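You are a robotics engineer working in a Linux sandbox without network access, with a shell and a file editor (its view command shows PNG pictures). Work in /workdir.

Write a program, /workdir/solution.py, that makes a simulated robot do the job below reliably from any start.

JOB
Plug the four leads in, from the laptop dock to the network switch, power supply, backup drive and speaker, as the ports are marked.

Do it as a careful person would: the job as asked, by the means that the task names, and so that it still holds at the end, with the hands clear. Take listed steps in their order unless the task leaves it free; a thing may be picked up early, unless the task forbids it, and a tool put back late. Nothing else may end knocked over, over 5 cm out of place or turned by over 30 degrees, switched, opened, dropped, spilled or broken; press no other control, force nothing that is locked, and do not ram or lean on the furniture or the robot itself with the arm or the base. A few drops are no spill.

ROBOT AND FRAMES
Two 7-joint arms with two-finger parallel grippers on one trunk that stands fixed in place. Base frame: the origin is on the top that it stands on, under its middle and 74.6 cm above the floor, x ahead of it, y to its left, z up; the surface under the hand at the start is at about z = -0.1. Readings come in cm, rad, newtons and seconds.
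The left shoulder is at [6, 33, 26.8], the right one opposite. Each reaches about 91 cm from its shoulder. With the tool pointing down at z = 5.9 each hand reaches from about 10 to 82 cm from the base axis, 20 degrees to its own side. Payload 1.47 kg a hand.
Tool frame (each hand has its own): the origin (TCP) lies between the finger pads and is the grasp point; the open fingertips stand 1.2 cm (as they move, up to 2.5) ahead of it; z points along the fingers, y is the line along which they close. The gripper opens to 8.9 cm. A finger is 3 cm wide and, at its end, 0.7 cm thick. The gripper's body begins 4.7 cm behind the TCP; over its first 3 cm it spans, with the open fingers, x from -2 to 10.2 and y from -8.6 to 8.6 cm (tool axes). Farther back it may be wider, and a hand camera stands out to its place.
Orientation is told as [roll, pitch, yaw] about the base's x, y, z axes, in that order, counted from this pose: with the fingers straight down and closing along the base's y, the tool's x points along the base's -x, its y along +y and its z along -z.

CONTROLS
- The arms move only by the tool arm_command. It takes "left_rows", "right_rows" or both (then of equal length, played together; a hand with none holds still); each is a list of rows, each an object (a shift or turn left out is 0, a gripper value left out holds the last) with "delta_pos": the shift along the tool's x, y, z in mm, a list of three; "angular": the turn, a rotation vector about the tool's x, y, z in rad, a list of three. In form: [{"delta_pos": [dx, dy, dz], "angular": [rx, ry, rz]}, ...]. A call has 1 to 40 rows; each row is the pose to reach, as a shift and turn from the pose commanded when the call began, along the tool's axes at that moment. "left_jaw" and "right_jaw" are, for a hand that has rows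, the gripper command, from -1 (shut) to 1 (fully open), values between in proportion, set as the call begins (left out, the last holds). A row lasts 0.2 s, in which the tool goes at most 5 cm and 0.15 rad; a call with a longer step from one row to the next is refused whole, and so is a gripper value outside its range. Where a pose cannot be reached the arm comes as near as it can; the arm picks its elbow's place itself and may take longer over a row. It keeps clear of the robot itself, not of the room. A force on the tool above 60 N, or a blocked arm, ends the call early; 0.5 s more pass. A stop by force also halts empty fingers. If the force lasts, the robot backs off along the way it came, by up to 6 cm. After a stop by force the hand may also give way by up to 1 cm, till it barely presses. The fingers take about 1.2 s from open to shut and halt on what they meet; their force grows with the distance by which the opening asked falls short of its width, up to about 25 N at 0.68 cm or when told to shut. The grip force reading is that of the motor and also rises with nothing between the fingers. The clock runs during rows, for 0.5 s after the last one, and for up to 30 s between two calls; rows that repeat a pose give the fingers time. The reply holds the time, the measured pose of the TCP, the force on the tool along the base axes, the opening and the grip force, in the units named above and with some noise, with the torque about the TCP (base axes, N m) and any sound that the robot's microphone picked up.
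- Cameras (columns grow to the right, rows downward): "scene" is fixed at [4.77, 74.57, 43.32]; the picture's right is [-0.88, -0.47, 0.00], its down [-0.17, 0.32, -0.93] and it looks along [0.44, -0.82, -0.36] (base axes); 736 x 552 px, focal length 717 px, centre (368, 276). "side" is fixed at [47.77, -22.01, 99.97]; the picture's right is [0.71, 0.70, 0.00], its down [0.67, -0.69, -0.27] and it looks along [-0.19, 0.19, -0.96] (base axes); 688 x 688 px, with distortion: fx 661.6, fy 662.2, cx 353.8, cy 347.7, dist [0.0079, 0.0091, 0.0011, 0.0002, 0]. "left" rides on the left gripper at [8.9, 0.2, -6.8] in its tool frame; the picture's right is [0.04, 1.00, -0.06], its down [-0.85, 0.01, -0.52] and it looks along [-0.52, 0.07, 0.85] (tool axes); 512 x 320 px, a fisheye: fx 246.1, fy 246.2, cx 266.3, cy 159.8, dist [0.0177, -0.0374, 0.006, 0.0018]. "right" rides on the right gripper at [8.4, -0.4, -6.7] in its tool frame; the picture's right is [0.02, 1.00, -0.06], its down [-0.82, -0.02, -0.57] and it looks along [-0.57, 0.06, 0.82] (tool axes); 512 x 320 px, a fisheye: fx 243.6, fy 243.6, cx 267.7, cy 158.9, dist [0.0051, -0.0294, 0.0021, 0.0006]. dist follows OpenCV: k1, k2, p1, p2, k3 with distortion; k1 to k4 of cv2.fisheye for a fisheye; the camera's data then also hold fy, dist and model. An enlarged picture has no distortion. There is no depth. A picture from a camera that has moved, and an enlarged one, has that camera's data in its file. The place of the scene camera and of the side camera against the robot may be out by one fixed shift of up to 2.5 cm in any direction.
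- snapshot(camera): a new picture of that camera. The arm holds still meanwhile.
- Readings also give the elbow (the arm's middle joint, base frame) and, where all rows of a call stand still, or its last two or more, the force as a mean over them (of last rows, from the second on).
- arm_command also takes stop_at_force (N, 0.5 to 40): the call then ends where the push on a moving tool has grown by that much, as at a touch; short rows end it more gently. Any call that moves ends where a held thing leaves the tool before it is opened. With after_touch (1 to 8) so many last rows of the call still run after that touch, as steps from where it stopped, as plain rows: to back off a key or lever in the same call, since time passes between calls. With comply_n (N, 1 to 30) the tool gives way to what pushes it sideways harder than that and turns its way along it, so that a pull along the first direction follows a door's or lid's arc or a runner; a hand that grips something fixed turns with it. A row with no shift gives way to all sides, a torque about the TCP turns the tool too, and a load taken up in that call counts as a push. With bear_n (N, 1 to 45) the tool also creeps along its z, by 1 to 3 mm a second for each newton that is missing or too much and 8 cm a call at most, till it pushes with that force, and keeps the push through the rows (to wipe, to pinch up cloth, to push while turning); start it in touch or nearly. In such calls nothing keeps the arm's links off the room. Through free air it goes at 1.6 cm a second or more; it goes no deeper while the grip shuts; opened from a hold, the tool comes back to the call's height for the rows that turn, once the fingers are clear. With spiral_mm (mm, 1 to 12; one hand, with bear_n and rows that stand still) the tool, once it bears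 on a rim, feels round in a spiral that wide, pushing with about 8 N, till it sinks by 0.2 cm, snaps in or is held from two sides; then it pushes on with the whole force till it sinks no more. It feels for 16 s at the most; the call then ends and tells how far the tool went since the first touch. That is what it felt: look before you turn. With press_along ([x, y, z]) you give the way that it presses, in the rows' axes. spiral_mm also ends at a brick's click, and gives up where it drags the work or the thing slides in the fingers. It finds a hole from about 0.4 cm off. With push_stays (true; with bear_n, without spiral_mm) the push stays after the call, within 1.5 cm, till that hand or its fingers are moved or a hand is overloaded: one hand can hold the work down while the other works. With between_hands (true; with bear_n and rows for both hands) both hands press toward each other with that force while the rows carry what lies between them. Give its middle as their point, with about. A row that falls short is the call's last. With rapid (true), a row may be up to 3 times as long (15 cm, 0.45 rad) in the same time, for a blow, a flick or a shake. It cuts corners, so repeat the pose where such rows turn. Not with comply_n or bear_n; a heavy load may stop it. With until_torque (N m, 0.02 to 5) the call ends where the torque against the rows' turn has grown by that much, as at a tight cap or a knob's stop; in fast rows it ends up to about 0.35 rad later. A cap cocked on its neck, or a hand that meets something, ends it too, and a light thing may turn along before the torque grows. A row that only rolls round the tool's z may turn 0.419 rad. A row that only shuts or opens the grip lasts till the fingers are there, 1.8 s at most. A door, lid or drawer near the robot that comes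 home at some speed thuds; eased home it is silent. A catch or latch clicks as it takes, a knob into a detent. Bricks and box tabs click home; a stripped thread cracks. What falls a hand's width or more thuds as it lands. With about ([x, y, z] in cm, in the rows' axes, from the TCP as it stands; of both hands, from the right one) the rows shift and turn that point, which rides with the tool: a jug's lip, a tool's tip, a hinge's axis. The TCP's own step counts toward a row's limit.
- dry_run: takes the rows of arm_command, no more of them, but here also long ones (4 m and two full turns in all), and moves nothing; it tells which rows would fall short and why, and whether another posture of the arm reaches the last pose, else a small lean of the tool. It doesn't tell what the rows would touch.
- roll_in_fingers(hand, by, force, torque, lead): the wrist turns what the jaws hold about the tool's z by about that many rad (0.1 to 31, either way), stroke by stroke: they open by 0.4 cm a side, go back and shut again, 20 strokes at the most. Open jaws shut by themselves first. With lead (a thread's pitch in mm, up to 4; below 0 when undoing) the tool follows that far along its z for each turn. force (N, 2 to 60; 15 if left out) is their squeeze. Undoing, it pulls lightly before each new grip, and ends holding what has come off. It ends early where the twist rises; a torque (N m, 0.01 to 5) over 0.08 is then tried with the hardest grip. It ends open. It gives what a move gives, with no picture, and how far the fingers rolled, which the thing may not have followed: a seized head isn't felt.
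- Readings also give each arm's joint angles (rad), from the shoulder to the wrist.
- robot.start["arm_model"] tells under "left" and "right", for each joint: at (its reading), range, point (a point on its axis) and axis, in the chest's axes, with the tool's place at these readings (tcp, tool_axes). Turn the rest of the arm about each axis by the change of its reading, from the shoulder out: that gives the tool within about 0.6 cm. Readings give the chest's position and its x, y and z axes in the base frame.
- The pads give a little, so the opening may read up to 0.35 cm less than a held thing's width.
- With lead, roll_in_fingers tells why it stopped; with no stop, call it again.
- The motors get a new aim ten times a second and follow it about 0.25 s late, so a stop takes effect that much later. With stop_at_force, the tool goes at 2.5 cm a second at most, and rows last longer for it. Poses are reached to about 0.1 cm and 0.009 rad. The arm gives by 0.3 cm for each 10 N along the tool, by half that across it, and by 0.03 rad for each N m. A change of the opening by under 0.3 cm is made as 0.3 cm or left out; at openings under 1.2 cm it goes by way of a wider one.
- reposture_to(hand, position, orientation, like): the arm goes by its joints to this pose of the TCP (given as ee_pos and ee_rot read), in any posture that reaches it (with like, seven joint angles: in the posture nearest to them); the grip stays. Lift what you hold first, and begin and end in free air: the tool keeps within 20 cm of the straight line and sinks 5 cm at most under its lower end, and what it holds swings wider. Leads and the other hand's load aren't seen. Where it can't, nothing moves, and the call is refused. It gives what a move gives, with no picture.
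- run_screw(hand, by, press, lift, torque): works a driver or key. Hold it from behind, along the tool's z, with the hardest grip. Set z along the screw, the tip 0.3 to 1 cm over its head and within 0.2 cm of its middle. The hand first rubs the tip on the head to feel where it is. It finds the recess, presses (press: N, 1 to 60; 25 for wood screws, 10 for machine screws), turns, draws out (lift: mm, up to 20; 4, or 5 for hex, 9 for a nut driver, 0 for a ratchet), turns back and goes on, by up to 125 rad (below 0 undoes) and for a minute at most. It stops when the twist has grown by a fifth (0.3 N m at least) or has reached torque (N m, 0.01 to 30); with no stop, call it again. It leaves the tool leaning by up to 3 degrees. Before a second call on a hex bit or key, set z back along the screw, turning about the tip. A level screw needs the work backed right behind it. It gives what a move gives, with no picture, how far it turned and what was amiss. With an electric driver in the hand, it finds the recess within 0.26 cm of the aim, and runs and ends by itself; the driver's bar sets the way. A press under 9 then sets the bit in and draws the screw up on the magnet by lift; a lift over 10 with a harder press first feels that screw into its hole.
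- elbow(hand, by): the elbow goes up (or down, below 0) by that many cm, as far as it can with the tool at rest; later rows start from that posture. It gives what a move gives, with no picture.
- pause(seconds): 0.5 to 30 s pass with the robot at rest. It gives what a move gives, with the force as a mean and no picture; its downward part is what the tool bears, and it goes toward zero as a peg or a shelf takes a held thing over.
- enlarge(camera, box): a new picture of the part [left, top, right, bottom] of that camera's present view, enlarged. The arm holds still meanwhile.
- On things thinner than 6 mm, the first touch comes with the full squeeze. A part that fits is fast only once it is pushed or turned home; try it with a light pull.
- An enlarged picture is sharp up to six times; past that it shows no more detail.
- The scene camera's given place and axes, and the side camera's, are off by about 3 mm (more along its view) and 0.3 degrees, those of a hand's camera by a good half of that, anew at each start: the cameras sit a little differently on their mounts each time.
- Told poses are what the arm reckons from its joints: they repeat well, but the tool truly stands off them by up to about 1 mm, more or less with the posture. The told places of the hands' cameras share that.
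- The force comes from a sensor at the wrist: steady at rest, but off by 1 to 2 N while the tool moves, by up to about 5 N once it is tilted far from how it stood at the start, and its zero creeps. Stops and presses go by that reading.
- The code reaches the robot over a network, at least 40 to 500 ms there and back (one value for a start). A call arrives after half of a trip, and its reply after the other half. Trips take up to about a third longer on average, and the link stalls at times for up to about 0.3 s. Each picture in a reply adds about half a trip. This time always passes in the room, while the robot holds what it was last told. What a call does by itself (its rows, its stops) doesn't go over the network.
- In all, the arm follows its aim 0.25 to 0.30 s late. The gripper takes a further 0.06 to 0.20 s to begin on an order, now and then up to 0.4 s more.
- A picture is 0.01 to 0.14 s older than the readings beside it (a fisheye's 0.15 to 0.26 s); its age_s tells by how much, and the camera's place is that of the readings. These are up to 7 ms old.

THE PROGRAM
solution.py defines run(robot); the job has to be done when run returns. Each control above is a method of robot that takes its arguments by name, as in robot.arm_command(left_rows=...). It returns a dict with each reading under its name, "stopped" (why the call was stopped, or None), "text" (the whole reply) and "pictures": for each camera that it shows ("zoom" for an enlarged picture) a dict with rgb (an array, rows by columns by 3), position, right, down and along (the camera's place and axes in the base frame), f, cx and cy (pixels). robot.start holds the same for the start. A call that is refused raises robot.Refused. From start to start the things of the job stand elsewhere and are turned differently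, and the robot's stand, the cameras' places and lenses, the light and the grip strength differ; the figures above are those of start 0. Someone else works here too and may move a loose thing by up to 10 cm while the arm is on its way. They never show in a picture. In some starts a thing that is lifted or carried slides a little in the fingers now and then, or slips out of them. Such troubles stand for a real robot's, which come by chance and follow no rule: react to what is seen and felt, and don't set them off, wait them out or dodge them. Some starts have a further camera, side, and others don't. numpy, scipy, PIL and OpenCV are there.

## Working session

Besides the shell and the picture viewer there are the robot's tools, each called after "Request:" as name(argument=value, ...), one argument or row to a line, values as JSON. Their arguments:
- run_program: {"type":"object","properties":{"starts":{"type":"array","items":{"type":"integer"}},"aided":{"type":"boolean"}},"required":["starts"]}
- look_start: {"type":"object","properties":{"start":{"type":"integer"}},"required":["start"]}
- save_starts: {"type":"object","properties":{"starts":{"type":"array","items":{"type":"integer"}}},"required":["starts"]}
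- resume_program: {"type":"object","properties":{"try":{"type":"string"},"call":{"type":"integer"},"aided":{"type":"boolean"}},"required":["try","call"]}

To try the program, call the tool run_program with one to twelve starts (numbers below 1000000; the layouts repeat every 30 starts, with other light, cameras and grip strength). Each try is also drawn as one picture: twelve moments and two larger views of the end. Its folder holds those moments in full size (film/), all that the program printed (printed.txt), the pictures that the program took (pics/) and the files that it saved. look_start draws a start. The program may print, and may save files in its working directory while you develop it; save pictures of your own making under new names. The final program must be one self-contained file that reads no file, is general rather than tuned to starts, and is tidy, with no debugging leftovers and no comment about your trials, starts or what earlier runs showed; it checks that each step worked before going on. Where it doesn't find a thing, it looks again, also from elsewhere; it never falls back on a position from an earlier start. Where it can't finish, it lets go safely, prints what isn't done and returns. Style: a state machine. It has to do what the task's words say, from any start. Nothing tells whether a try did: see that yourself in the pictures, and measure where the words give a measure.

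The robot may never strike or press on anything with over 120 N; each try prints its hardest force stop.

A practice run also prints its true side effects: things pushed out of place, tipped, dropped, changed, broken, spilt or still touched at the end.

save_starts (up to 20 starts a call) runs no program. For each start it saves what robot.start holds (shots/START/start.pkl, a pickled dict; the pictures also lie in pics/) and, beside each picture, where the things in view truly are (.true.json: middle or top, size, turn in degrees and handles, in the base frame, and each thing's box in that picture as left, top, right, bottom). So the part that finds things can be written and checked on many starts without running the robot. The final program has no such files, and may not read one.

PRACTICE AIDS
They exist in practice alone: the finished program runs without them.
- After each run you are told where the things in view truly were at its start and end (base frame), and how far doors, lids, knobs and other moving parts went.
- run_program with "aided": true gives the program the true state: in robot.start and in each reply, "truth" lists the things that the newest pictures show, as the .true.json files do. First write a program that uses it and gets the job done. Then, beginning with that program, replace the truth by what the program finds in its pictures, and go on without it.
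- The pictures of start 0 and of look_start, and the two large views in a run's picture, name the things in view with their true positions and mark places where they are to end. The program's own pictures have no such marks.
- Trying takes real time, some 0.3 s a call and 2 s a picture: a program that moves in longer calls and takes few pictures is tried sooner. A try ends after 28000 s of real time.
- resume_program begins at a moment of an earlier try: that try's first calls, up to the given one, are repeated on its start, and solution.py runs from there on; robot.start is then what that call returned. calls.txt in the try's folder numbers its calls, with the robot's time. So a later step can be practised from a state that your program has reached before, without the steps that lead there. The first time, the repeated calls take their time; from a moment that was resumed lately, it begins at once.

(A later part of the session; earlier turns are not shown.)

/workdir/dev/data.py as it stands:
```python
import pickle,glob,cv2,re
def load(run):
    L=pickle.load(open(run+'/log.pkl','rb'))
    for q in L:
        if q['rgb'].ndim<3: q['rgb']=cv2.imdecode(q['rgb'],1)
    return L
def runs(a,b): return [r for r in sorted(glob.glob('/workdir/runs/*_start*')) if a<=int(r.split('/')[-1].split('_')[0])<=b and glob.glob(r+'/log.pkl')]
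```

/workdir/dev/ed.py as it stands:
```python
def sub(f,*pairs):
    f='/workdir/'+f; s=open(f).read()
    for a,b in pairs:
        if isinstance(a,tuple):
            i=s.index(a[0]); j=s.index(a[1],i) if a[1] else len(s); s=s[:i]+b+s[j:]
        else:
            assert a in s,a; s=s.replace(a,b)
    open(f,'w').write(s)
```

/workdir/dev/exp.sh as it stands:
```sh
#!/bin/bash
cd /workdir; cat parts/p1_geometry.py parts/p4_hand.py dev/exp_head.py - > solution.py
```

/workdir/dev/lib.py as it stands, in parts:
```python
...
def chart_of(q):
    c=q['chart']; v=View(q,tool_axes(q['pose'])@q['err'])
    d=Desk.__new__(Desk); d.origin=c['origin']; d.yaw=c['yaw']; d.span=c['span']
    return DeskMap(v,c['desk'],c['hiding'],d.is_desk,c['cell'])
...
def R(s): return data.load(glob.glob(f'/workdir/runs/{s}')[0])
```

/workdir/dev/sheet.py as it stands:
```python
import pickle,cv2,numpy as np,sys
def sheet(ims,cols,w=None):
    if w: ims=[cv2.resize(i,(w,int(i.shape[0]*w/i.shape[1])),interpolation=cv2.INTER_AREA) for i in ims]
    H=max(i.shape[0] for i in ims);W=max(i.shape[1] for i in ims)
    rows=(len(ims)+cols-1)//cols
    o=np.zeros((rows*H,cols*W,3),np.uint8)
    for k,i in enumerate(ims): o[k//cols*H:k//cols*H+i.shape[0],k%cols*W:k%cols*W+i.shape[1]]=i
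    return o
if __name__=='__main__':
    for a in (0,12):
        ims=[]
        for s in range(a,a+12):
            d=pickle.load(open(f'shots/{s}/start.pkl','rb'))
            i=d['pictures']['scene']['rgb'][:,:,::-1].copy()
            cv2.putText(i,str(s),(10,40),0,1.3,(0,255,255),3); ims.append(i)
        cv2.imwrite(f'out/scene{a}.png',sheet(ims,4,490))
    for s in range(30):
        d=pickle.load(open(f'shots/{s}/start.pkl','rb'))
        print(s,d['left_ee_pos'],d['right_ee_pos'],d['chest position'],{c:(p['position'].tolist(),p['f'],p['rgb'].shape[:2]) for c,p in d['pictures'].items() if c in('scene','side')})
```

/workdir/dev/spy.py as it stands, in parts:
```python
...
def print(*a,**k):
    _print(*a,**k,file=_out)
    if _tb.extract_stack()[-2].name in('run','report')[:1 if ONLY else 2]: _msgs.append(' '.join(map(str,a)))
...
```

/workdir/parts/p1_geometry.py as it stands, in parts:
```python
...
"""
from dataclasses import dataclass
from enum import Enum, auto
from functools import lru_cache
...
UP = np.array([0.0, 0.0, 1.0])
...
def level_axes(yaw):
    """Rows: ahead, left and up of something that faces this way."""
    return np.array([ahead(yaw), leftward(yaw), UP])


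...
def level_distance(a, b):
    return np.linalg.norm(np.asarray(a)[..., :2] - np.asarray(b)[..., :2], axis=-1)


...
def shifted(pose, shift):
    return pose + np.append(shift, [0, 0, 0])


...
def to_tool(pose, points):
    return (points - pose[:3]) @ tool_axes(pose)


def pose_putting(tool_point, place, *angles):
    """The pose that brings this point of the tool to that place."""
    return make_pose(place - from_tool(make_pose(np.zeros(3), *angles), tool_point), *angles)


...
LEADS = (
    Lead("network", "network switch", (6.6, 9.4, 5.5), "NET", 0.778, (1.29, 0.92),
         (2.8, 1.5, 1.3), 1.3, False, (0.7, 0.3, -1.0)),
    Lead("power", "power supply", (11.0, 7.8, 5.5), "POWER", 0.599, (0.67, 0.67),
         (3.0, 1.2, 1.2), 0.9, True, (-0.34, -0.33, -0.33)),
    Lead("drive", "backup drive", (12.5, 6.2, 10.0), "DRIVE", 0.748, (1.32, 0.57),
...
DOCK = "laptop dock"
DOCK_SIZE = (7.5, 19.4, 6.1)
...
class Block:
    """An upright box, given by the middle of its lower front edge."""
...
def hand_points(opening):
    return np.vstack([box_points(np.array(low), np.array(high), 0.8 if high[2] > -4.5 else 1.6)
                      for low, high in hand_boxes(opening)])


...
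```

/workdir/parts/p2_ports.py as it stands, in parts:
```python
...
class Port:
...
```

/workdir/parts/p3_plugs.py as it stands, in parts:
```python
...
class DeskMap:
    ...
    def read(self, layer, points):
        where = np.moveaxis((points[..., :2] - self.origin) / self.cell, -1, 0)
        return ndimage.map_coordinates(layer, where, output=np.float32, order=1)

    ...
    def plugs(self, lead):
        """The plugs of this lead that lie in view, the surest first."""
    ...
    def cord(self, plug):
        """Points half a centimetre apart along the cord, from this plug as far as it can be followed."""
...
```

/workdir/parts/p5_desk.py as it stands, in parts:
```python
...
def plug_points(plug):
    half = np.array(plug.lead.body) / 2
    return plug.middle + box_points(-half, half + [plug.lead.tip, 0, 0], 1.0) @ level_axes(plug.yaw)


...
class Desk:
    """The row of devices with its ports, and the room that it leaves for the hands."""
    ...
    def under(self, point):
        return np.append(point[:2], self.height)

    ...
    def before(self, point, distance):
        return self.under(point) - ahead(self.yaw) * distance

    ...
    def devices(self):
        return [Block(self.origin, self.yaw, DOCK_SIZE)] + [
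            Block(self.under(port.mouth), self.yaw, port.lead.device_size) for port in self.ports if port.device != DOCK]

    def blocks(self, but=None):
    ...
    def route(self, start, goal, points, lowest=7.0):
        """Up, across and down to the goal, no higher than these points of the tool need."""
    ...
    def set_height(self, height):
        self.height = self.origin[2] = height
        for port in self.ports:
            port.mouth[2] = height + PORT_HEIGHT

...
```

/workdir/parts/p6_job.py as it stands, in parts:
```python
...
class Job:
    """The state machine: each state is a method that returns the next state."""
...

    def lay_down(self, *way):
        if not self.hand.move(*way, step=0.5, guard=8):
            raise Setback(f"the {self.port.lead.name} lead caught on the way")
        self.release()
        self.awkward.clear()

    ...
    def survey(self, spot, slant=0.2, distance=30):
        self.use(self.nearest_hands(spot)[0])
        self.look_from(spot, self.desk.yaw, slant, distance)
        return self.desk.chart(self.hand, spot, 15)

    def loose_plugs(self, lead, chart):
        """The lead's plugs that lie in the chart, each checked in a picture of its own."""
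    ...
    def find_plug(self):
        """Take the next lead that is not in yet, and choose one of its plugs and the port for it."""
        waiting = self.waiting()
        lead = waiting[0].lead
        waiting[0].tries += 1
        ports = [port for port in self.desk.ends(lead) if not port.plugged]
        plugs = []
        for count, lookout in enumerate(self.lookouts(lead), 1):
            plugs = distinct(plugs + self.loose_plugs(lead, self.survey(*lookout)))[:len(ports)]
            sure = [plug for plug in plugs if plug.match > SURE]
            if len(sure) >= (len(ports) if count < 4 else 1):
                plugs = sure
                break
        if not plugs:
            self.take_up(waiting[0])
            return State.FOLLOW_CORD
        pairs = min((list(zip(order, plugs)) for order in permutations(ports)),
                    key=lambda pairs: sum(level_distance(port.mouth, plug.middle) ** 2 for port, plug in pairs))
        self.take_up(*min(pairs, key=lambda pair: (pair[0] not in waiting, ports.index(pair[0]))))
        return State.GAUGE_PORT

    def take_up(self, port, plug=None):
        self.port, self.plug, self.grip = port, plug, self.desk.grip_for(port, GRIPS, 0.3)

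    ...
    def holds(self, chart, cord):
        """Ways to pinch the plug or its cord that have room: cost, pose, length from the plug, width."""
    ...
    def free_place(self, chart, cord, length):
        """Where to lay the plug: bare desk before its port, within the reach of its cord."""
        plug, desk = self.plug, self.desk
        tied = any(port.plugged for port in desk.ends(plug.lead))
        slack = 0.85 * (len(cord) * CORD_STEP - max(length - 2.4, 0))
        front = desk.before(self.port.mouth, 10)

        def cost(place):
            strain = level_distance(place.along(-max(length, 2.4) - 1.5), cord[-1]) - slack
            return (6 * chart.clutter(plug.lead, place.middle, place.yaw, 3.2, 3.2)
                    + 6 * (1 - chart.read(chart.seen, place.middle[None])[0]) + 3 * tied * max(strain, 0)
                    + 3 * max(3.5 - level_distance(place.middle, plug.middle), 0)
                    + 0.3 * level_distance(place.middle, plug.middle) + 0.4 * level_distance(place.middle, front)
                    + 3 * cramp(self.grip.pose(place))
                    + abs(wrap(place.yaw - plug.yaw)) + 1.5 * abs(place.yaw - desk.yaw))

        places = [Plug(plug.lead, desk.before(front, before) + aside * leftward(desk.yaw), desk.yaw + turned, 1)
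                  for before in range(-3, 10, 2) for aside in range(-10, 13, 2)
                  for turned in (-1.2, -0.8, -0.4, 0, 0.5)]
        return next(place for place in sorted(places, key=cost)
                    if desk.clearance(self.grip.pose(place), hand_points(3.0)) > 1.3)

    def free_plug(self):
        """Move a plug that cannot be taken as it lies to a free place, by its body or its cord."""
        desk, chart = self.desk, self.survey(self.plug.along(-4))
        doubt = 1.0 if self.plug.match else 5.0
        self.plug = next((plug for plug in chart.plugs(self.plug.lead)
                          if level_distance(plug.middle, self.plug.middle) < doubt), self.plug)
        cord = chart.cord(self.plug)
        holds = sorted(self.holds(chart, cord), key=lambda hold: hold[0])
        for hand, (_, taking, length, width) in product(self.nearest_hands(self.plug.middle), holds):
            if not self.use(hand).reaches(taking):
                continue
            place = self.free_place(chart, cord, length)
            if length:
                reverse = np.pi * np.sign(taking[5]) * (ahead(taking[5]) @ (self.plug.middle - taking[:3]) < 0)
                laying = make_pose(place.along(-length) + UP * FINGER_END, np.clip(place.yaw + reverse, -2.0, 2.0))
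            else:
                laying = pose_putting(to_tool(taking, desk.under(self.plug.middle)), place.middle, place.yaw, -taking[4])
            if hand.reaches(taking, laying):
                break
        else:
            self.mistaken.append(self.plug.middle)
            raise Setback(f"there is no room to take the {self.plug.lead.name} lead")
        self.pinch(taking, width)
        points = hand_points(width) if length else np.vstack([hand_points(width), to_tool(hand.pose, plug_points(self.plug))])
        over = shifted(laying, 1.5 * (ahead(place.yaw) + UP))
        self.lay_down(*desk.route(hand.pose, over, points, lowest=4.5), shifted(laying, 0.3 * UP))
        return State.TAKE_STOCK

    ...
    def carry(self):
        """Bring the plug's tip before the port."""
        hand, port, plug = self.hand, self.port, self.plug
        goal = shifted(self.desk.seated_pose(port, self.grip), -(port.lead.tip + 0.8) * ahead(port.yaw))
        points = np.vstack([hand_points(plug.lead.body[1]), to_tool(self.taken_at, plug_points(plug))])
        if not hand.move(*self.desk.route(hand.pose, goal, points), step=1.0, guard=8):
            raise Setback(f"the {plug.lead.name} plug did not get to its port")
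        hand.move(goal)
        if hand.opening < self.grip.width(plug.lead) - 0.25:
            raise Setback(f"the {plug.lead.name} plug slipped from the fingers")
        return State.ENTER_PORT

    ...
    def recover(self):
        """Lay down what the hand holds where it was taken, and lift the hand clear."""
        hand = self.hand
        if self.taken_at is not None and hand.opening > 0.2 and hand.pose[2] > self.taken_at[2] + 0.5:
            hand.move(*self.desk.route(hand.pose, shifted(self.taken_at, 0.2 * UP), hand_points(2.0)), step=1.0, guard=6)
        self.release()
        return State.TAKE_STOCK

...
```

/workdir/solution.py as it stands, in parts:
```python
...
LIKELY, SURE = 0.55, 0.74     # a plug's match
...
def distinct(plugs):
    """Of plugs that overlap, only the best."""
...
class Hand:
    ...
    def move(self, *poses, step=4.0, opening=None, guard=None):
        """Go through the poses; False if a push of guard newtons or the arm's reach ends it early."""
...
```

View /workdir/out/show.png

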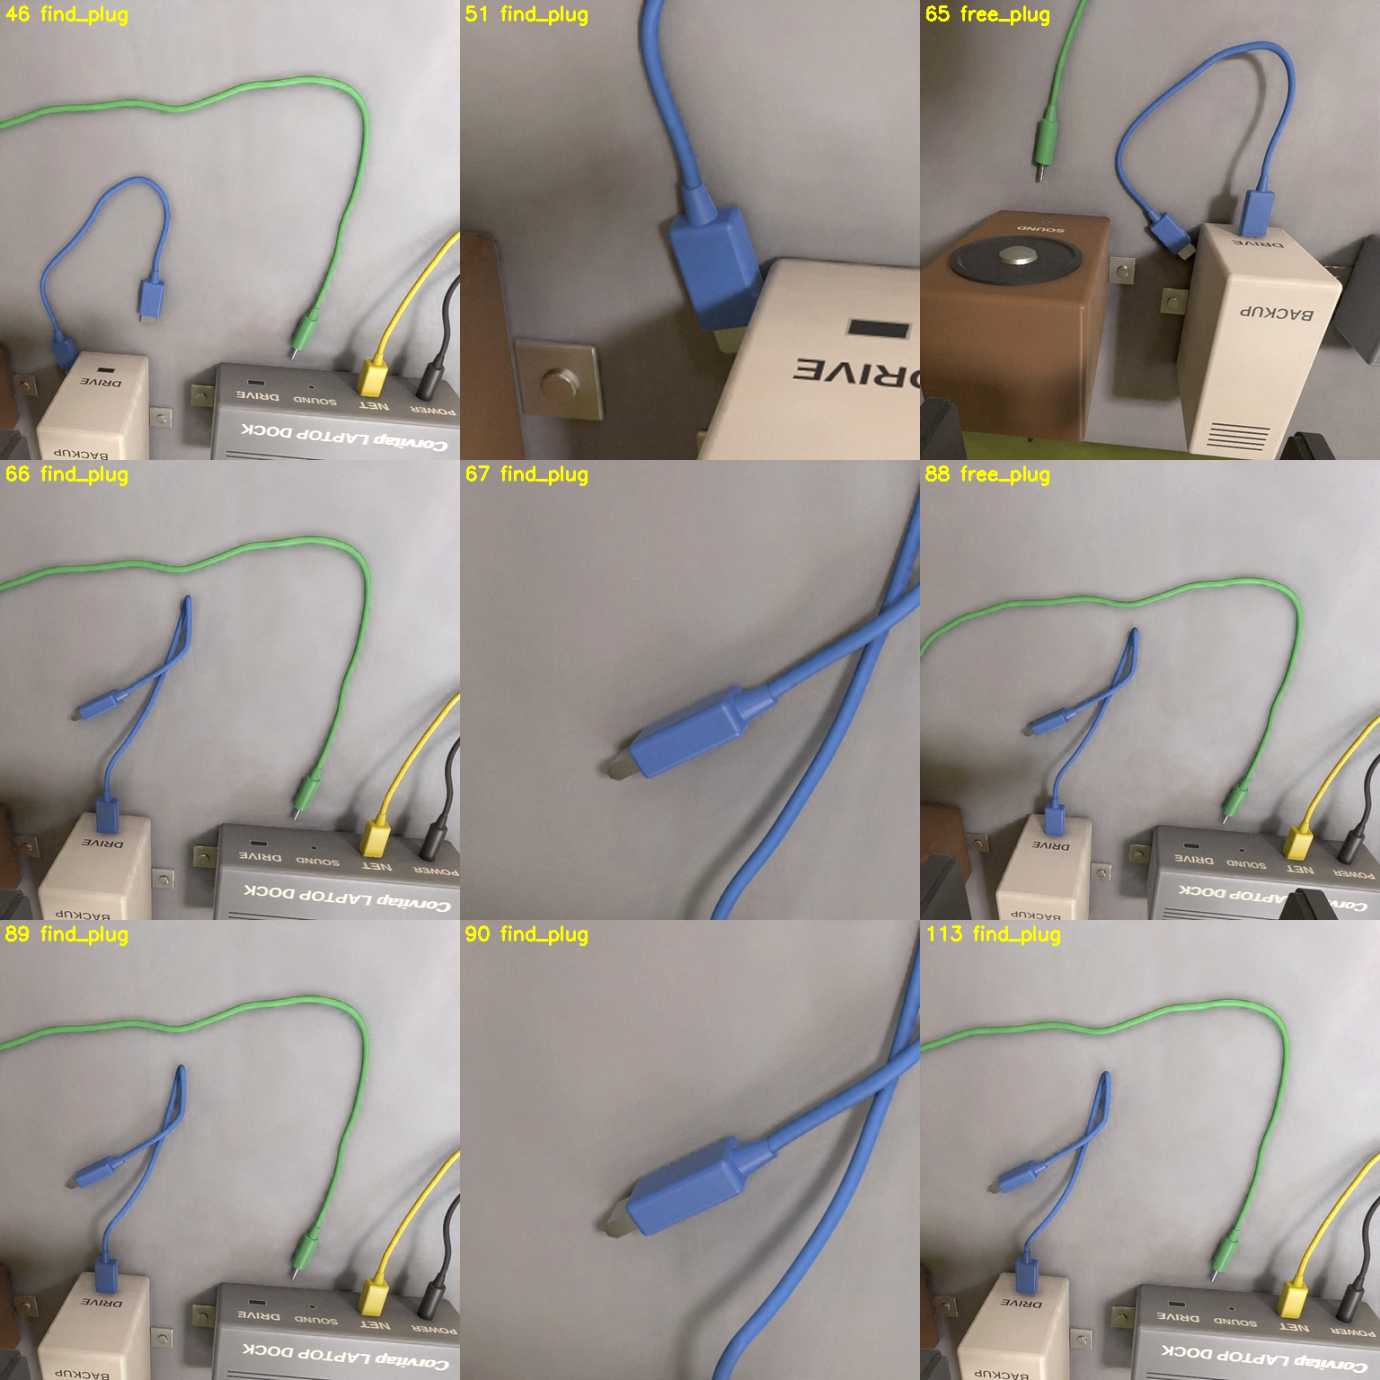

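```bash
cd /workdir && cat dev/holds.py; python dev/holds.py 044_175 88,112 | cut -c1-200 | head -40
```

```text
import sys,re; sys.path[:0]=['/workdir','/workdir/dev']
from lib import *
run=sys.argv[1].replace('_','_start'); L=R(run); T=open(f'/workdir/runs/{run}/trace.txt').read(); ims=[]
for k,b in enumerate(b for b in T.split('== ') if b.startswith('free_plug')):
    if len(sys.argv)>2 and str(k) not in sys.argv[2].split(','): continue
    q=L[int(re.search(r'pic (\d+)',b)[1])]; m=chart_of(q); g=[l for l in b.split('\n') if 'g7.0' in l or 'g3.5' in l]
    if g: p,r=[np.array(x.split(),float) for x in re.findall(r'\[([^]]*)\]',g[-1])[:2]]
    else: p,r=q['cord'][0],np.zeros(3)
    S=16; a,c=np.meshgrid(np.arange(10,-10,-1/S),np.arange(10,-10,-1/S),indexing='ij'); G=np.stack([p[0]+a,p[1]+c,a*0+m.desk+.2],-1)
    i=np.uint8(255*(m.view.sample(m.view.rgb,G)/255)**.8)[:,:,::-1].copy(); P=lambda x:np.int32((10-(np.array(x)[...,:2]-p[:2]))*S)[...,::-1].copy()
    for x in q.get('cord',[]): cv2.circle(i,tuple(P(x).tolist()),1,(0,0,255),-1)
    for s in(-1,1): cv2.polylines(i,[P(from_tool(np.r_[p,r],[(-1.55,.83*s,2.4),(1.55,.83*s,2.4),(1.55,1.6*s,2.4),(-1.55,1.6*s,2.4)]))],1,(255,255,255))
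    cv2.putText(i,f'{k} z{p[2]-m.desk-2.42:.1f}',(3,14),0,.5,(0,255,255)); ims.append(i)
while len(ims)%4: ims.append(0*ims[0])
cv2.imwrite('/workdir/out/show.png',np.vstack([np.hstack(ims[k:k+4]) for k in range(0,len(ims),4)]))Traceback (most recent call last):
  File "/workdir/dev/holds.py", line 15, in <module>
    cv2.imwrite('/workdir/out/show.png',np.vstack([np.hstack(ims[k:k+4]) for k in range(0,len(ims),4)]))
                                        ~~~~~~~~~^^^^^^^^^^^^^^^^^^^^^^^^^^^^^^^^^^^^^^^^^^^^^^^^^^^^^^
    return _nx.concatenate(arrs, 0, dtype=dtype, casting=casting)
           ~~~~~~~~~~~~~~~^^^^^^^^^^^^^^^^^^^^^^^^^^^^^^^^^^^^^^^
ValueError: need at least one array to concatenate
```

```bash
cd /workdir && grep -A4 "^  desk" runs/044_start175/trace.txt; sed -n '/^class Port/,/^def /p' parts/p2_ports.py | head -20
cat >> dev/lib.py <<'E'

def job_of(run,plugged=(),height=None):
    import re
    T=open(f'/workdir/runs/{run}/trace.txt').read(); t=T[T.index('  desk '):]; t=t[:t.index(']]')]
    v=np.array(re.findall(r'-?\d+\.?\d*(?:e-?\d+)?',t),float); h,yaw,o=v[0],v[1],v[2:5]; A=v[5:].reshape(4,8).T
    ports=[Port(LEADS[k//2],o+A[k,:3]@level_axes(yaw),yaw,A[k,3]) for k in range(8)]
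    j=Job.__new__(Job); j.desk=Desk([ports[k:k+2] for k in range(0,8,2)]); j.awkward=[]; j.mistaken=[]
    if height is not None: j.desk.set_height(height)
    for k in plugged: j.desk.ports[k].plugged=True
    return j
E
cat > /tmp/h.py <<'E'
exec(open('/workdir/dev/lib.py').read())
L=R('044_start175'); m=chart_of(L[88]); j=job_of('044_start175',[0,1,2,3,5],m.desk)
j.take_up(j.desk.ports[4],m.plugs(LEADS[2])[0]); cord=m.cord(j.plug); print(len(cord))
for c,p,l,w in j.holds(m,cord): print('%.1f'%c,p,'%.1f'%l,w)
E
python /tmp/h.py
```

```text
  desk -0.06674772940585338 0.24345692031515814 [46.98 -2.82 -0.07] [[ -0.06   0.05  -0.     0.2    0.     0.06   0.06   0.12]
 [  2.17  33.1    6.55  18.84  -6.53 -18.94  -2.19 -33.33]
 [  3.     3.     3.     3.     3.     3.     3.     3.  ]
 [  0.99   0.96   0.96   0.85   0.96   0.97   0.94   0.82]]
== take_stock call 27 t 36 pic 13
class Port:
    lead: Lead
    mouth: np.ndarray
    yaw: float              # the way in
    match: float
    device: str = ""
    plugged: bool = False
    tries: int = 0
    push: float = np.inf    # at which its plug snapped in


def without_cords(view):
18
3.1 [ 41.86 -23.83   2.4    0.     0.    -0.73] 0.0 1.7
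18.1 [ 41.26 -23.3    2.4    0.     0.    -0.73] 0.0 1.7
1.4 [ 41.79 -23.77   2.57   0.    -0.12  -0.73] 0.0 1.7
9.5 [ 43.27 -25.1    2.4    0.     0.    -0.73] 0.0 1.7
51.3 [ 39.45 -21.49   2.41   0.     0.    -0.82] 3.9 0.4
53.4 [ 39.11 -21.12   2.41   0.     0.    -0.78] 4.4 0.4
59.8 [ 38.75 -20.78   2.41   0.     0.    -0.73] 4.9 0.4
64.1 [ 38.38 -20.45   2.41   0.     0.    -0.72] 5.4 0.4
63.3 [ 38.   -20.13   2.41   0.     0.    -0.7 ] 5.9 0.4
49.6 [ 37.61 -19.83   2.41   0.     0.    -0.6 ] 6.4 0.4
58.4 [ 37.19 -19.56   2.41   0.     0.    -0.5 ] 6.9 0.4
71.1 [ 36.75 -19.33   2.41   0.     0.    -0.38] 7.4 0.4
86.8 [ 36.31 -19.17   2.41   0.     0.    -0.25] 7.9 0.4
91.5 [ 35.84 -19.1    2.41   0.     0.    -0.03] 8.4 0.4
78.0 [ 35.36 -19.14   2.41   0.     0.     0.15] 8.9 0.4
65.6 [ 34.89 -19.26   2.41   0.     0.     0.28] 9.4 0.4
```

```bash
cd /workdir && cp -r parts old/parts_044 && python - <<'E'
import sys; sys.path.insert(0,'dev')
from ed import sub
sub('parts/p6_job.py',
("""            plugs = distinct(plugs + self.loose_plugs(lead, self.survey(*lookout)))[:len(ports)]
            sure = [plug for plug in plugs if plug.match > SURE]
            if len(sure) >= (len(ports) if count < 4 else 1):
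                plugs = sure
                break
""","""            with suppress(Setback):     # not every lookout has room for the hand
                plugs = distinct(plugs + self.loose_plugs(lead, self.survey(*lookout)))[:len(ports)]
            if sum(plug.match > SURE for plug in plugs) >= (len(ports) if count < 4 else 1):
                break
"""),
("""        self.take_up(*min(pairs, key=lambda pair: (pair[0] not in waiting, ports.index(pair[0]))))
""","""        pairs.sort(key=lambda pair: (pair[0] not in waiting, pair[1].match <= SURE, ports.index(pair[0])))
        self.take_up(*pairs[0])
"""),
("""        front = desk.before(self.port.mouth, 10)

        def cost(place):
""","""        front = desk.before(self.port.mouth, 10)
        reluctance = 0.55 if length else 0.3        # a plug that is taken far by its cord may roll over

        def cost(place):
            moved = level_distance(place.middle, plug.middle)
"""),
("""                    + 3 * max(3.5 - level_distance(place.middle, plug.middle), 0)
                    + 0.3 * level_distance(place.middle, plug.middle) + 0.4 * level_distance(place.middle, front)
""","""                    + 3 * max(3.5 - moved, 0) + reluctance * moved + 0.4 * level_distance(place.middle, front)
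"""),
("""                laying = pose_putting(to_tool(taking, desk.under(self.plug.middle)), place.middle, place.yaw, -taking[4])
""","""                underside = to_tool(taking, desk.under(self.plug.middle))
                laying = pose_putting(underside, place.middle, place.yaw, -taking[4])
"""),
("""        points = hand_points(width) if length else np.vstack([hand_points(width), to_tool(hand.pose, plug_points(self.plug))])
""","""        points = hand_points(width) if length else self.hand_with_plug()
"""),
("""        points = np.vstack([hand_points(plug.lead.body[1]), to_tool(self.taken_at, plug_points(plug))])
        if not hand.move(*self.desk.route(hand.pose, goal, points), step=1.0, guard=8):
""","""        if not hand.move(*self.desk.route(hand.pose, goal, self.hand_with_plug()), step=1.0, guard=8):
"""),
("""    def lay_down(self, *way):
""","""    def hand_with_plug(self):
        return np.vstack([hand_points(self.plug.lead.body[1]), to_tool(self.taken_at, plug_points(self.plug))])

    def lay_down(self, *way):
"""),
("""            hand.move(*self.desk.route(hand.pose, shifted(self.taken_at, 0.2 * UP), hand_points(2.0)), step=1.0, guard=6)
""","""            way = self.desk.route(hand.pose, shifted(self.taken_at, 0.2 * UP), hand_points(2.0))
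            hand.move(*way, step=1.0, guard=6)
"""))
sub('parts/p1_geometry.py',("from dataclasses import dataclass\n","from contextlib import suppress\nfrom dataclasses import dataclass\n"))
sub('parts/p5_desk.py',("""        return [Block(self.origin, self.yaw, DOCK_SIZE)] + [
            Block(self.under(port.mouth), self.yaw, port.lead.device_size) for port in self.ports if port.device != DOCK]
""","""        others = [Block(self.under(port.mouth), self.yaw, port.lead.device_size)
                  for port in self.ports if port.device != DOCK]
        return [Block(self.origin, self.yaw, DOCK_SIZE), *others]
"""))
E
./build.sh dev; tail -3 solution.py; cat build.sh
```

```text
1567 lines
unused: []
long lines: 0
        _pk.dump(S.log,open('log.pkl','wb'))

ONLY=None; LIMIT=1000
#!/bin/bash
cd /workdir
python - "$@" <<'P'
import glob,sys
s='\n\n'.join(open(f).read().rstrip('\n')+'\n' for f in sorted(glob.glob('parts/p*.py')))
if len(sys.argv)>1: s+=open('dev/spy.py').read()+'\nONLY=None; LIMIT=1000\n'+'\n'.join(sys.argv[2:])
compile(s,'solution.py','exec'); open('solution.py','w').write(s); print(s.count('\n'),'lines')
P
python dev/lint.py
```

Request:
run_program(
  starts=[175,179],
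)

```text
start 175: the program ran to its end; ended at 587 s after 328 calls; force stops 0; side effects: none; picture: runs/045_start175/film.png
truly, at the start (base frame, cm): network lead middle [19.9, 5.3, 0.1]; network plug middle [36.8, -9.7, 0.5], turned -52.0 degrees; network plug middle [19.4, 23.6, 0.5], turned -59.0 degrees; power lead middle [31.5, 10.5, 0.1]; power plug middle [37.6, 8.3, 0.4], turned -26.0 degrees; power plug middle [35.3, 21.2, 0.4], turned -69.0 degrees; drive lead middle [42.6, -24.2, 0.1]; drive plug middle [45.5, -19.3, 0.3], turned -83.0 degrees; drive plug middle [53.3, -25.3, 0.3], turned -62.0 degrees; sound lead middle [35.4, -21.2, 0.1]; sound plug middle [44.7, -6.7, 0.4], turned -87.0 degrees; sound plug middle [50.8, -36.9, 0.4], turned -88.0 degrees
truly, at the end (base frame, cm): network lead middle [30.2, 13.5, 0.7]; network plug middle [45.6, -1.0, 2.8], turned -76.0 degrees; network plug middle [38.1, 29.4, 2.8], turned -76.0 degrees; power lead middle [36.0, 6.7, 1.4]; power plug middle [44.3, 3.2, 2.8], turned -76.0 degrees; power plug middle [41.3, 15.3, 2.9], turned -76.0 degrees; drive lead middle [41.9, -17.1, 1.5]; drive plug middle [47.4, -9.6, 2.8], turned -76.0 degrees; drive plug middle [50.4, -21.7, 2.7], turned -76.0 degrees; sound lead middle [38.2, -22.3, 0.8]; sound plug middle [46.7, -5.2, 2.8], turned -76.0 degrees; sound plug middle [54.3, -35.6, 2.8], turned -76.0 degrees
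.n.n.p.p.s.sRs.dF.d
END t 587 cpu 54; WANT 45.3,-1.0 37.9,29.3 44.1,3.1 41.2,15.2 47.1,-9.6 50.2,-21.6 46.5,-5.2 54.1,-35.6 z2.9 x1

start 179: the program ran to its end; ended at 1088 s after 646 calls; force stops 0; side effects: none; picture: runs/045_start179/film.png
truly, at the start (base frame, cm): network lead middle [20.5, 19.0, -0.2]; network plug middle [31.4, -1.1, 0.1], turned -126.0 degrees; network plug middle [34.1, 33.2, 0.1], turned -85.0 degrees; power lead middle [35.0, 24.1, -0.3]; power plug middle [39.2, 15.3, 0.1], turned -114.0 degrees; power plug middle [44.3, 26.6, 0.1], turned -114.0 degrees; drive lead middle [26.3, 3.7, -0.3]; drive plug middle [35.2, 7.5, 0.0], turned -106.0 degrees; drive plug middle [31.7, -4.4, 0.0], turned -106.0 degrees; sound lead middle [22.8, -7.3, -0.2]; sound plug middle [41.7, 5.4, 0.1], turned -115.0 degrees; sound plug middle [28.7, -23.1, 0.1], turned -115.0 degrees
truly, at the end (base frame, cm): network lead middle [34.8, 20.7, 0.4]; network plug middle [43.3, 3.4, 2.5], turned -105.0 degrees; network plug middle [50.7, 33.8, 2.4], turned -103.0 degrees; power lead middle [38.3, 15.5, 1.4]; power plug middle [44.1, 7.7, 2.4], turned -104.0 degrees; power plug middle [47.0, 19.7, 2.4], turned -104.0 degrees; drive lead middle [32.7, -9.1, 1.1]; drive plug middle [40.9, -5.1, 2.4], turned -104.0 degrees; drive plug middle [38.0, -17.2, 2.5], turned -103.0 degrees; sound lead middle [26.2, -16.5, 0.4]; sound plug middle [42.3, -0.9, 2.5], turned -104.0 degrees; sound plug middle [34.9, -31.3, 2.5], turned -104.0 degrees
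.s.sRsFFFF.nRn.n.p.pFFFF.d.d
free_plug: the fingers came down on something x2; END t 1088 cpu 105; WANT 43.1,3.4 50.5,33.8 43.9,7.7 46.9,19.8 40.8,-5.1 37.9,-17.2 42.2,-0.9 34.8,-31.3 z2.5 x1
```

```bash
cd /workdir && sed -i 's/S.n>900/S.n>1300/' dev/spy.py && ./build.sh dev "LIMIT=2200"; df -h /workdir | tail -1; du -sh runs
```

```text
1567 lines
unused: []
long lines: 0
/dev/vda        252G  6.4G   75G   8% /
4.8G	runs
```

Request:
run_program(
  starts=[210,211,212,213,214,215,216,217,218,219],
)

```text
start 210: the program ran to its end; ended at 499 s after 279 calls; force stops 0; side effects: none; picture: runs/046_start210/film.png
truly, at the start (base frame, cm): network lead middle [21.2, 10.4, 0.1]; network plug middle [36.7, -0.7, 0.5], turned -99.0 degrees; network plug middle [30.3, 26.1, 0.5], turned -93.0 degrees; power lead middle [31.8, 7.2, 0.1]; power plug middle [36.8, 5.3, 0.5], turned -31.0 degrees; power plug middle [39.8, 14.4, 0.5], turned -66.0 degrees; drive lead middle [39.8, -15.8, 0.1]; drive plug middle [48.6, -11.9, 0.4], turned -108.0 degrees; drive plug middle [44.2, -17.6, 0.4], turned -44.0 degrees; sound lead middle [33.9, -28.4, 0.1]; sound plug middle [32.0, -7.1, 0.5], turned -36.0 degrees; sound plug middle [49.1, -29.4, 0.5], turned -17.0 degrees
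truly, at the end (base frame, cm): network lead middle [32.3, 13.9, 0.8]; network plug middle [46.9, 3.2, 2.8], turned -77.0 degrees; network plug middle [39.8, 33.7, 2.8], turned -77.0 degrees; power lead middle [37.0, 12.3, 1.6]; power plug middle [45.6, 7.4, 2.9], turned -77.0 degrees; power plug middle [42.8, 19.5, 2.9], turned -77.0 degrees; drive lead middle [43.0, -13.3, 1.8]; drive plug middle [48.6, -5.4, 2.8], turned -77.0 degrees; drive plug middle [51.4, -17.5, 2.9], turned -77.0 degrees; sound lead middle [39.7, -19.4, 0.8]; sound plug middle [47.9, -1.1, 2.8], turned -77.0 degrees; sound plug middle [55.0, -31.6, 2.9], turned -77.0 degrees
.n.n.p.pF.d.d.s.s
END t 499 cpu 42; WANT 46.8,3.1 39.7,33.7 45.5,7.4 42.7,19.5 48.5,-5.5 51.3,-17.6 47.8,-1.2 54.9,-31.6 z2.9 x1

start 211: the program ran to its end; ended at 530 s after 284 calls; force stops 0; side effects: none; picture: runs/046_start211/film.png
truly, at the start (base frame, cm): network lead middle [26.6, 10.0, 0.2]; network plug middle [41.7, 2.3, 0.6], turned -68.0 degrees; network plug middle [35.5, 27.1, 0.6], turned -53.0 degrees; power lead middle [30.0, 14.3, 0.2]; power plug middle [29.8, 6.6, 0.6], turned -115.0 degrees; power plug middle [42.4, 16.1, 0.6], turned -102.0 degrees; drive lead middle [27.8, -18.3, 0.2]; drive plug middle [36.4, -15.3, 0.5], turned -133.0 degrees; drive plug middle [30.5, -24.8, 0.5], turned -54.0 degrees; sound lead middle [29.2, -20.0, 0.2]; sound plug middle [40.6, -7.8, 0.6], turned -141.0 degrees; sound plug middle [41.9, -35.1, 0.6], turned -97.0 degrees
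truly, at the end (base frame, cm): network lead middle [33.3, 13.7, 1.0]; network plug middle [45.5, -1.9, 3.0], turned -89.0 degrees; network plug middle [45.1, 29.4, 3.0], turned -89.0 degrees; power lead middle [37.8, 8.3, 1.8]; power plug middle [45.1, 2.5, 2.9], turned -88.0 degrees; power plug middle [45.0, 14.9, 3.0], turned -88.0 degrees; drive lead middle [38.1, -16.3, 1.4]; drive plug middle [45.3, -10.7, 2.9], turned -90.0 degrees; drive plug middle [45.4, -23.2, 2.9], turned -88.0 degrees; sound lead middle [33.4, -22.7, 0.9]; sound plug middle [45.6, -6.3, 3.0], turned -90.0 degrees; sound plug middle [45.9, -37.6, 3.0], turned -89.0 degrees
.n.n.p.p.d.d.s.sRs
END t 530 cpu 42; WANT 45.4,-1.9 44.9,29.3 45.1,2.5 44.8,14.8 45.2,-10.7 45.4,-23.1 45.5,-6.3 45.9,-37.6 z3.1 x1

start 212: the program ran to its end; ended at 900 s after 403 calls; force stops 0; side effects: none; picture: runs/046_start212/film.png
truly, at the start (base frame, cm): network lead middle [30.0, 16.3, 0.0]; network plug middle [42.0, 0.2, 0.4], turned -92.0 degrees; network plug middle [43.2, 31.5, 0.4], turned -92.0 degrees; power lead middle [26.0, 10.3, 0.2]; power plug middle [33.2, 6.4, 0.3], turned -109.0 degrees; power plug middle [34.4, 13.3, 0.3], turned -69.0 degrees; drive lead middle [36.0, -15.0, 0.0]; drive plug middle [41.2, -14.4, 0.2], turned -139.0 degrees; drive plug middle [43.5, -21.1, 0.2], turned -93.0 degrees; sound lead middle [32.8, -15.1, 0.0]; sound plug middle [45.1, 3.8, 0.3], turned -91.0 degrees; sound plug middle [43.1, -29.9, 0.3], turned -49.0 degrees
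truly, at the end (base frame, cm): network lead middle [34.2, 15.4, 0.8]; network plug middle [46.4, -0.1, 2.7], turned -92.0 degrees; network plug middle [47.1, 31.2, 2.7], turned -91.0 degrees; power lead middle [39.0, 10.5, 1.3]; power plug middle [46.2, 4.3, 2.7], turned -92.0 degrees; power plug middle [46.5, 16.7, 2.8], turned -91.0 degrees; drive lead middle [38.6, -14.6, 1.8]; drive plug middle [45.8, -8.9, 2.7], turned -92.0 degrees; drive plug middle [45.6, -21.3, 2.8], turned -91.0 degrees; sound lead middle [33.0, -20.2, 0.9]; sound plug middle [46.3, -4.5, 2.7], turned -91.0 degrees; sound plug middle [45.6, -35.8, 2.7], turned -92.0 degrees
.s.s.sRs.n.nF.p.p.dF.d.d
enter_port: the sound plug did not find its port; enter_port: the drive plug did not find its port; END t 899 cpu 60; WANT 46.1,-0.1 46.9,31.2 46.0,4.3 46.3,16.7 45.7,-8.9 45.4,-21.3 46.2,-4.5 45.4,-35.8 z2.8 x1

start 213: the program ran to its end; ended at 743 s after 346 calls; force stops 0; side effects: none; picture: runs/046_start213/film.png
truly, at the start (base frame, cm): network lead middle [24.7, 16.5, -0.2]; network plug middle [39.2, 3.5, 0.2], turned -60.0 degrees; network plug middle [33.7, 29.3, 0.2], turned -114.0 degrees; power lead middle [27.6, 7.4, 0.0]; power plug middle [36.9, -1.0, 0.2], turned -115.0 degrees; power plug middle [31.0, 13.7, 0.2], turned -83.0 degrees; drive lead middle [32.8, -21.0, -0.2]; drive plug middle [33.7, -13.1, 0.1], turned -78.0 degrees; drive plug middle [44.1, -26.6, 0.1], turned -109.0 degrees; sound lead middle [32.3, -30.2, -0.2]; sound plug middle [26.5, -8.4, 0.2], turned -36.0 degrees; sound plug middle [48.8, -31.6, 0.2], turned 3.0 degrees
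truly, at the end (base frame, cm): network lead middle [28.7, 16.5, 0.6]; network plug middle [43.9, 2.5, 2.6], turned -80.0 degrees; network plug middle [38.7, 33.3, 2.6], turned -80.0 degrees; power lead middle [35.0, 12.7, 1.6]; power plug middle [42.9, 6.7, 2.5], turned -80.0 degrees; power plug middle [40.8, 19.0, 2.6], turned -80.0 degrees; drive lead middle [39.3, -14.0, 1.4]; drive plug middle [45.1, -6.2, 2.6], turned -80.0 degrees; drive plug middle [47.2, -18.5, 2.6], turned -80.0 degrees; sound lead middle [35.0, -19.9, 0.6]; sound plug middle [44.7, -1.9, 2.6], turned -80.0 degrees; sound plug middle [50.0, -32.7, 2.6], turned -80.0 degrees
.n.n.p.p.d.dF.sRs.s
END t 743 cpu 51; WANT 43.7,2.5 38.4,33.3 42.8,6.8 40.7,19.0 45.0,-6.3 47.1,-18.5 44.6,-1.9 49.9,-32.7 z2.7 x1

start 214: the program ran to its end; ended at 16 s after 6 calls; force stops 0; side effects: none; picture: runs/046_start214/film.png
truly, at the start (base frame, cm): network lead middle [27.6, 16.9, -0.4]; network plug middle [42.3, 5.0, 0.0], turned -67.0 degrees; network plug middle [34.5, 35.1, 0.0], turned -110.0 degrees; power lead middle [32.2, 23.1, -0.3]; power plug middle [33.3, 12.0, 0.0], turned -153.0 degrees; power plug middle [40.3, 23.2, 0.0], turned -154.0 degrees; drive lead middle [36.8, -13.5, -0.4]; drive plug middle [41.7, -10.1, -0.1], turned -168.0 degrees; drive plug middle [41.0, -25.2, -0.1], turned -136.0 degrees; sound lead middle [17.0, -10.0, -0.3]; sound plug middle [31.2, 5.3, 0.0], turned -107.0 degrees; sound plug middle [27.2, -26.1, 0.0], turned -107.0 degrees
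truly, at the end (base frame, cm): network lead middle [27.6, 16.9, -0.4]; network plug middle [42.3, 5.0, 0.0], turned -67.0 degrees; network plug middle [34.5, 35.1, 0.0], turned -110.0 degrees; power lead middle [32.2, 23.1, -0.3]; power plug middle [33.3, 12.0, 0.0], turned -153.0 degrees; power plug middle [40.3, 23.2, 0.0], turned -154.0 degrees; drive lead middle [36.8, -13.5, -0.4]; drive plug middle [41.7, -10.1, -0.1], turned -168.0 degrees; drive plug middle [41.0, -25.2, -0.1], turned -136.0 degrees; sound lead middle [17.0, -10.0, -0.3]; sound plug middle [31.2, 5.3, 0.0], turned -107.0 degrees; sound plug middle [27.2, -26.1, 0.0], turned -107.0 degrees

get_ready: it found no way there; nothing moved; Not done: the ports were not found, so no lead is plugged in.; END t 16 cpu 0 x1

start 215: the program ran to its end; ended at 593 s after 328 calls; force stops 0; side effects: none; picture: runs/046_start215/film.png
truly, at the start (base frame, cm): network lead middle [24.3, 24.5, -0.5]; network plug middle [37.4, 9.8, -0.1], turned -96.0 degrees; network plug middle [36.4, 40.7, -0.1], turned -102.0 degrees; power lead middle [35.2, 23.0, -0.5]; power plug middle [39.1, 17.6, -0.1], turned -100.0 degrees; power plug middle [45.6, 29.0, -0.1], turned -70.0 degrees; drive lead middle [37.5, -10.9, -0.5]; drive plug middle [48.1, -9.7, -0.2], turned -84.0 degrees; drive plug middle [40.5, -17.8, -0.2], turned -115.0 degrees; sound lead middle [30.2, -14.5, -0.5]; sound plug middle [42.7, -0.7, -0.1], turned -81.0 degrees; sound plug middle [43.8, -21.9, -0.1], turned -82.0 degrees
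truly, at the end (base frame, cm): network lead middle [33.6, 21.3, 0.3]; network plug middle [46.6, 6.4, 2.3], turned -89.0 degrees; network plug middle [46.0, 37.7, 2.3], turned -89.0 degrees; power lead middle [39.1, 16.5, 1.1]; power plug middle [46.2, 10.8, 2.2], turned -89.0 degrees; power plug middle [46.0, 23.2, 2.3], turned -88.0 degrees; drive lead middle [39.3, -9.0, 0.8]; drive plug middle [46.4, -2.4, 2.3], turned -87.0 degrees; drive plug middle [46.7, -14.8, 2.2], turned -88.0 degrees; sound lead middle [34.5, -13.5, 0.3]; sound plug middle [46.7, 2.0, 2.3], turned -89.0 degrees; sound plug middle [47.3, -29.3, 2.2], turned -89.0 degrees
.n.n.pF.pF.s.sRs.d.d
END t 593 cpu 51; WANT 46.3,6.4 45.8,37.7 46.0,10.8 45.8,23.2 46.3,-2.3 46.6,-14.7 46.6,2.1 47.2,-29.2 z2.4 x1

start 216: the program ran to its end; ended at 827 s after 395 calls; force stops 0; side effects: none; picture: runs/046_start216/film.png
truly, at the start (base frame, cm): network lead middle [11.2, 8.6, -0.2]; network plug middle [27.8, 0.1, 0.3], turned -83.0 degrees; network plug middle [20.2, 25.9, 0.3], turned -57.0 degrees; power lead middle [33.4, 5.7, -0.1]; power plug middle [39.5, -1.2, 0.2], turned -94.0 degrees; power plug middle [41.3, 11.1, 0.2], turned -101.0 degrees; drive lead middle [26.3, -18.2, -0.2]; drive plug middle [30.4, -11.6, 0.1], turned -113.0 degrees; drive plug middle [34.0, -21.1, 0.1], turned -31.0 degrees; sound lead middle [25.0, -23.6, -0.2]; sound plug middle [32.9, -4.3, 0.2], turned -32.0 degrees; sound plug middle [40.0, -40.6, 0.2], turned -98.0 degrees
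truly, at the end (base frame, cm): network lead middle [28.7, 15.1, 0.6]; network plug middle [40.9, -0.1, 2.6], turned -91.0 degrees; network plug middle [41.2, 31.2, 2.6], turned -91.0 degrees; power lead middle [33.7, 10.3, 1.7]; power plug middle [40.6, 4.3, 2.6], turned -90.0 degrees; power plug middle [40.8, 16.7, 2.6], turned -91.0 degrees; drive lead middle [33.1, -14.8, 1.1]; drive plug middle [40.5, -8.9, 2.6], turned -91.0 degrees; drive plug middle [40.3, -21.3, 2.6], turned -91.0 degrees; sound lead middle [28.4, -19.9, 0.6]; sound plug middle [40.9, -4.5, 2.6], turned -90.0 degrees; sound plug middle [40.5, -35.8, 2.6], turned -90.0 degrees
.pF.p.n.F.n.d.d.sF.sRs
pick: the fingers came down on something; END t 827 cpu 65; WANT 40.7,-0.1 41.0,31.3 40.5,4.3 40.6,16.7 40.4,-8.9 40.3,-21.3 40.8,-4.5 40.4,-35.8 z2.7 x1

start 217: the program ran to its end; ended at 550 s after 314 calls; force stops 0; side effects: none; picture: runs/046_start217/film.png
truly, at the start (base frame, cm): network lead middle [27.6, 29.0, -0.5]; network plug middle [39.4, 10.8, -0.1], turned -128.0 degrees; network plug middle [40.6, 44.7, -0.2], turned -91.0 degrees; power lead middle [32.3, 16.7, -0.5]; power plug middle [40.2, 14.7, -0.2], turned -69.0 degrees; power plug middle [36.3, 25.7, -0.2], turned -59.0 degrees; drive lead middle [34.3, -11.3, -0.6]; drive plug middle [41.8, -7.9, -0.3], turned -99.0 degrees; drive plug middle [41.1, -19.0, -0.3], turned -113.0 degrees; sound lead middle [31.5, -8.9, -0.6]; sound plug middle [44.4, 0.3, -0.2], turned -166.0 degrees; sound plug middle [38.7, -27.6, -0.2], turned -96.0 degrees
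truly, at the end (base frame, cm): network lead middle [32.3, 24.9, 0.2]; network plug middle [46.3, 10.9, 2.2], turned -84.0 degrees; network plug middle [42.7, 42.0, 2.2], turned -83.0 degrees; power lead middle [38.3, 20.1, 1.4]; power plug middle [45.5, 15.3, 2.2], turned -83.0 degrees; power plug middle [44.1, 27.6, 2.2], turned -83.0 degrees; drive lead middle [40.6, -4.5, 0.8]; drive plug middle [47.0, 2.2, 2.2], turned -83.0 degrees; drive plug middle [48.5, -10.2, 2.1], turned -83.0 degrees; sound lead middle [35.9, -10.5, 0.2]; sound plug middle [46.9, 6.6, 2.2], turned -83.0 degrees; sound plug middle [50.4, -24.5, 2.2], turned -84.0 degrees
.n.n.p.pF.s.sRs.d.d
END t 550 cpu 45; WANT 46.1,10.8 42.5,41.9 45.4,15.2 43.9,27.5 46.9,2.2 48.4,-10.1 46.7,6.5 50.4,-24.5 z2.3 x1

start 218: the program ran to its end; ended at 720 s after 406 calls; force stops 0; side effects: none; picture: runs/046_start218/film.png
truly, at the start (base frame, cm): network lead middle [21.3, 22.7, -0.5]; network plug middle [29.9, 2.9, 0.0], turned -110.0 degrees; network plug middle [35.8, 32.3, 0.0], turned -106.0 degrees; power lead middle [26.7, 10.0, -0.4]; power plug middle [32.4, 11.7, -0.1], turned -8.0 degrees; power plug middle [30.7, 19.3, -0.1], turned -48.0 degrees; drive lead middle [27.4, -12.6, -0.5]; drive plug middle [36.2, -7.8, -0.2], turned -94.0 degrees; drive plug middle [33.6, -18.8, -0.2], turned -90.0 degrees; sound lead middle [23.0, -18.5, -0.5]; sound plug middle [34.7, -1.2, -0.1], turned -69.0 degrees; sound plug middle [37.5, -32.7, -0.1], turned -87.0 degrees
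truly, at the end (base frame, cm): network lead middle [32.1, 20.8, 0.3]; network plug middle [43.6, 3.6, 2.3], turned -93.0 degrees; network plug middle [45.3, 34.9, 2.3], turned -93.0 degrees; power lead middle [36.5, 14.5, 0.8]; power plug middle [43.5, 8.0, 2.3], turned -93.0 degrees; power plug middle [44.2, 20.4, 2.3], turned -92.0 degrees; drive lead middle [35.0, -10.9, 1.6]; drive plug middle [42.8, -5.1, 2.3], turned -93.0 degrees; drive plug middle [42.0, -17.5, 2.4], turned -93.0 degrees; sound lead middle [29.8, -15.7, 0.3]; sound plug middle [43.4, -0.8, 2.3], turned -93.0 degrees; sound plug middle [41.7, -32.0, 2.3], turned -93.0 degrees
.F.n.n.p.F.p.d.d.d.s.sRs
pick: the fingers came down on something x2; enter_port: the drive plug did not find its port; END t 720 cpu 66; WANT 43.4,3.7 45.0,34.9 43.3,8.1 44.0,20.4 42.7,-5.2 42.1,-17.6 43.3,-0.8 41.7,-32.1 z2.4 x1

start 219: the program ran to its end; ended at 709 s after 346 calls; force stops 0; side effects: none; picture: runs/046_start219/film.png
truly, at the start (base frame, cm): network lead middle [26.7, 29.8, -0.1]; network plug middle [25.4, 10.0, 0.3], turned -99.0 degrees; network plug middle [47.6, 40.4, 0.3], turned -77.0 degrees; power lead middle [37.9, 21.5, 0.0]; power plug middle [46.3, 16.0, 0.3], turned -88.0 degrees; power plug middle [43.9, 30.1, 0.3], turned -51.0 degrees; drive lead middle [30.9, -11.0, -0.1]; drive plug middle [36.8, -2.3, 0.2], turned -92.0 degrees; drive plug middle [38.1, -17.3, 0.2], turned -64.0 degrees; sound lead middle [26.3, -14.4, -0.1]; sound plug middle [39.9, 2.7, 0.3], turned -70.0 degrees; sound plug middle [35.8, -32.3, 0.3], turned -96.0 degrees
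truly, at the end (base frame, cm): network lead middle [34.7, 23.3, 0.6]; network plug middle [45.1, 4.4, 2.7], turned -95.0 degrees; network plug middle [47.9, 35.6, 2.7], turned -95.0 degrees; power lead middle [38.6, 16.0, 1.4]; power plug middle [45.2, 8.8, 2.7], turned -95.0 degrees; power plug middle [46.3, 21.1, 2.7], turned -95.0 degrees; drive lead middle [36.1, -9.8, 1.2]; drive plug middle [44.0, -4.3, 2.7], turned -95.0 degrees; drive plug middle [42.9, -16.7, 2.7], turned -95.0 degrees; sound lead middle [31.4, -13.9, 0.6]; sound plug middle [44.8, 0.0, 2.7], turned -95.0 degrees; sound plug middle [42.0, -31.2, 2.7], turned -95.0 degrees
F.n.s.sRs.nF.p.p.d.d
END t 709 cpu 51; WANT 44.9,4.3 47.7,35.4 45.0,8.7 46.2,21.1 43.9,-4.3 42.8,-16.7 44.7,0.1 41.9,-31.1 z2.8 x1
```

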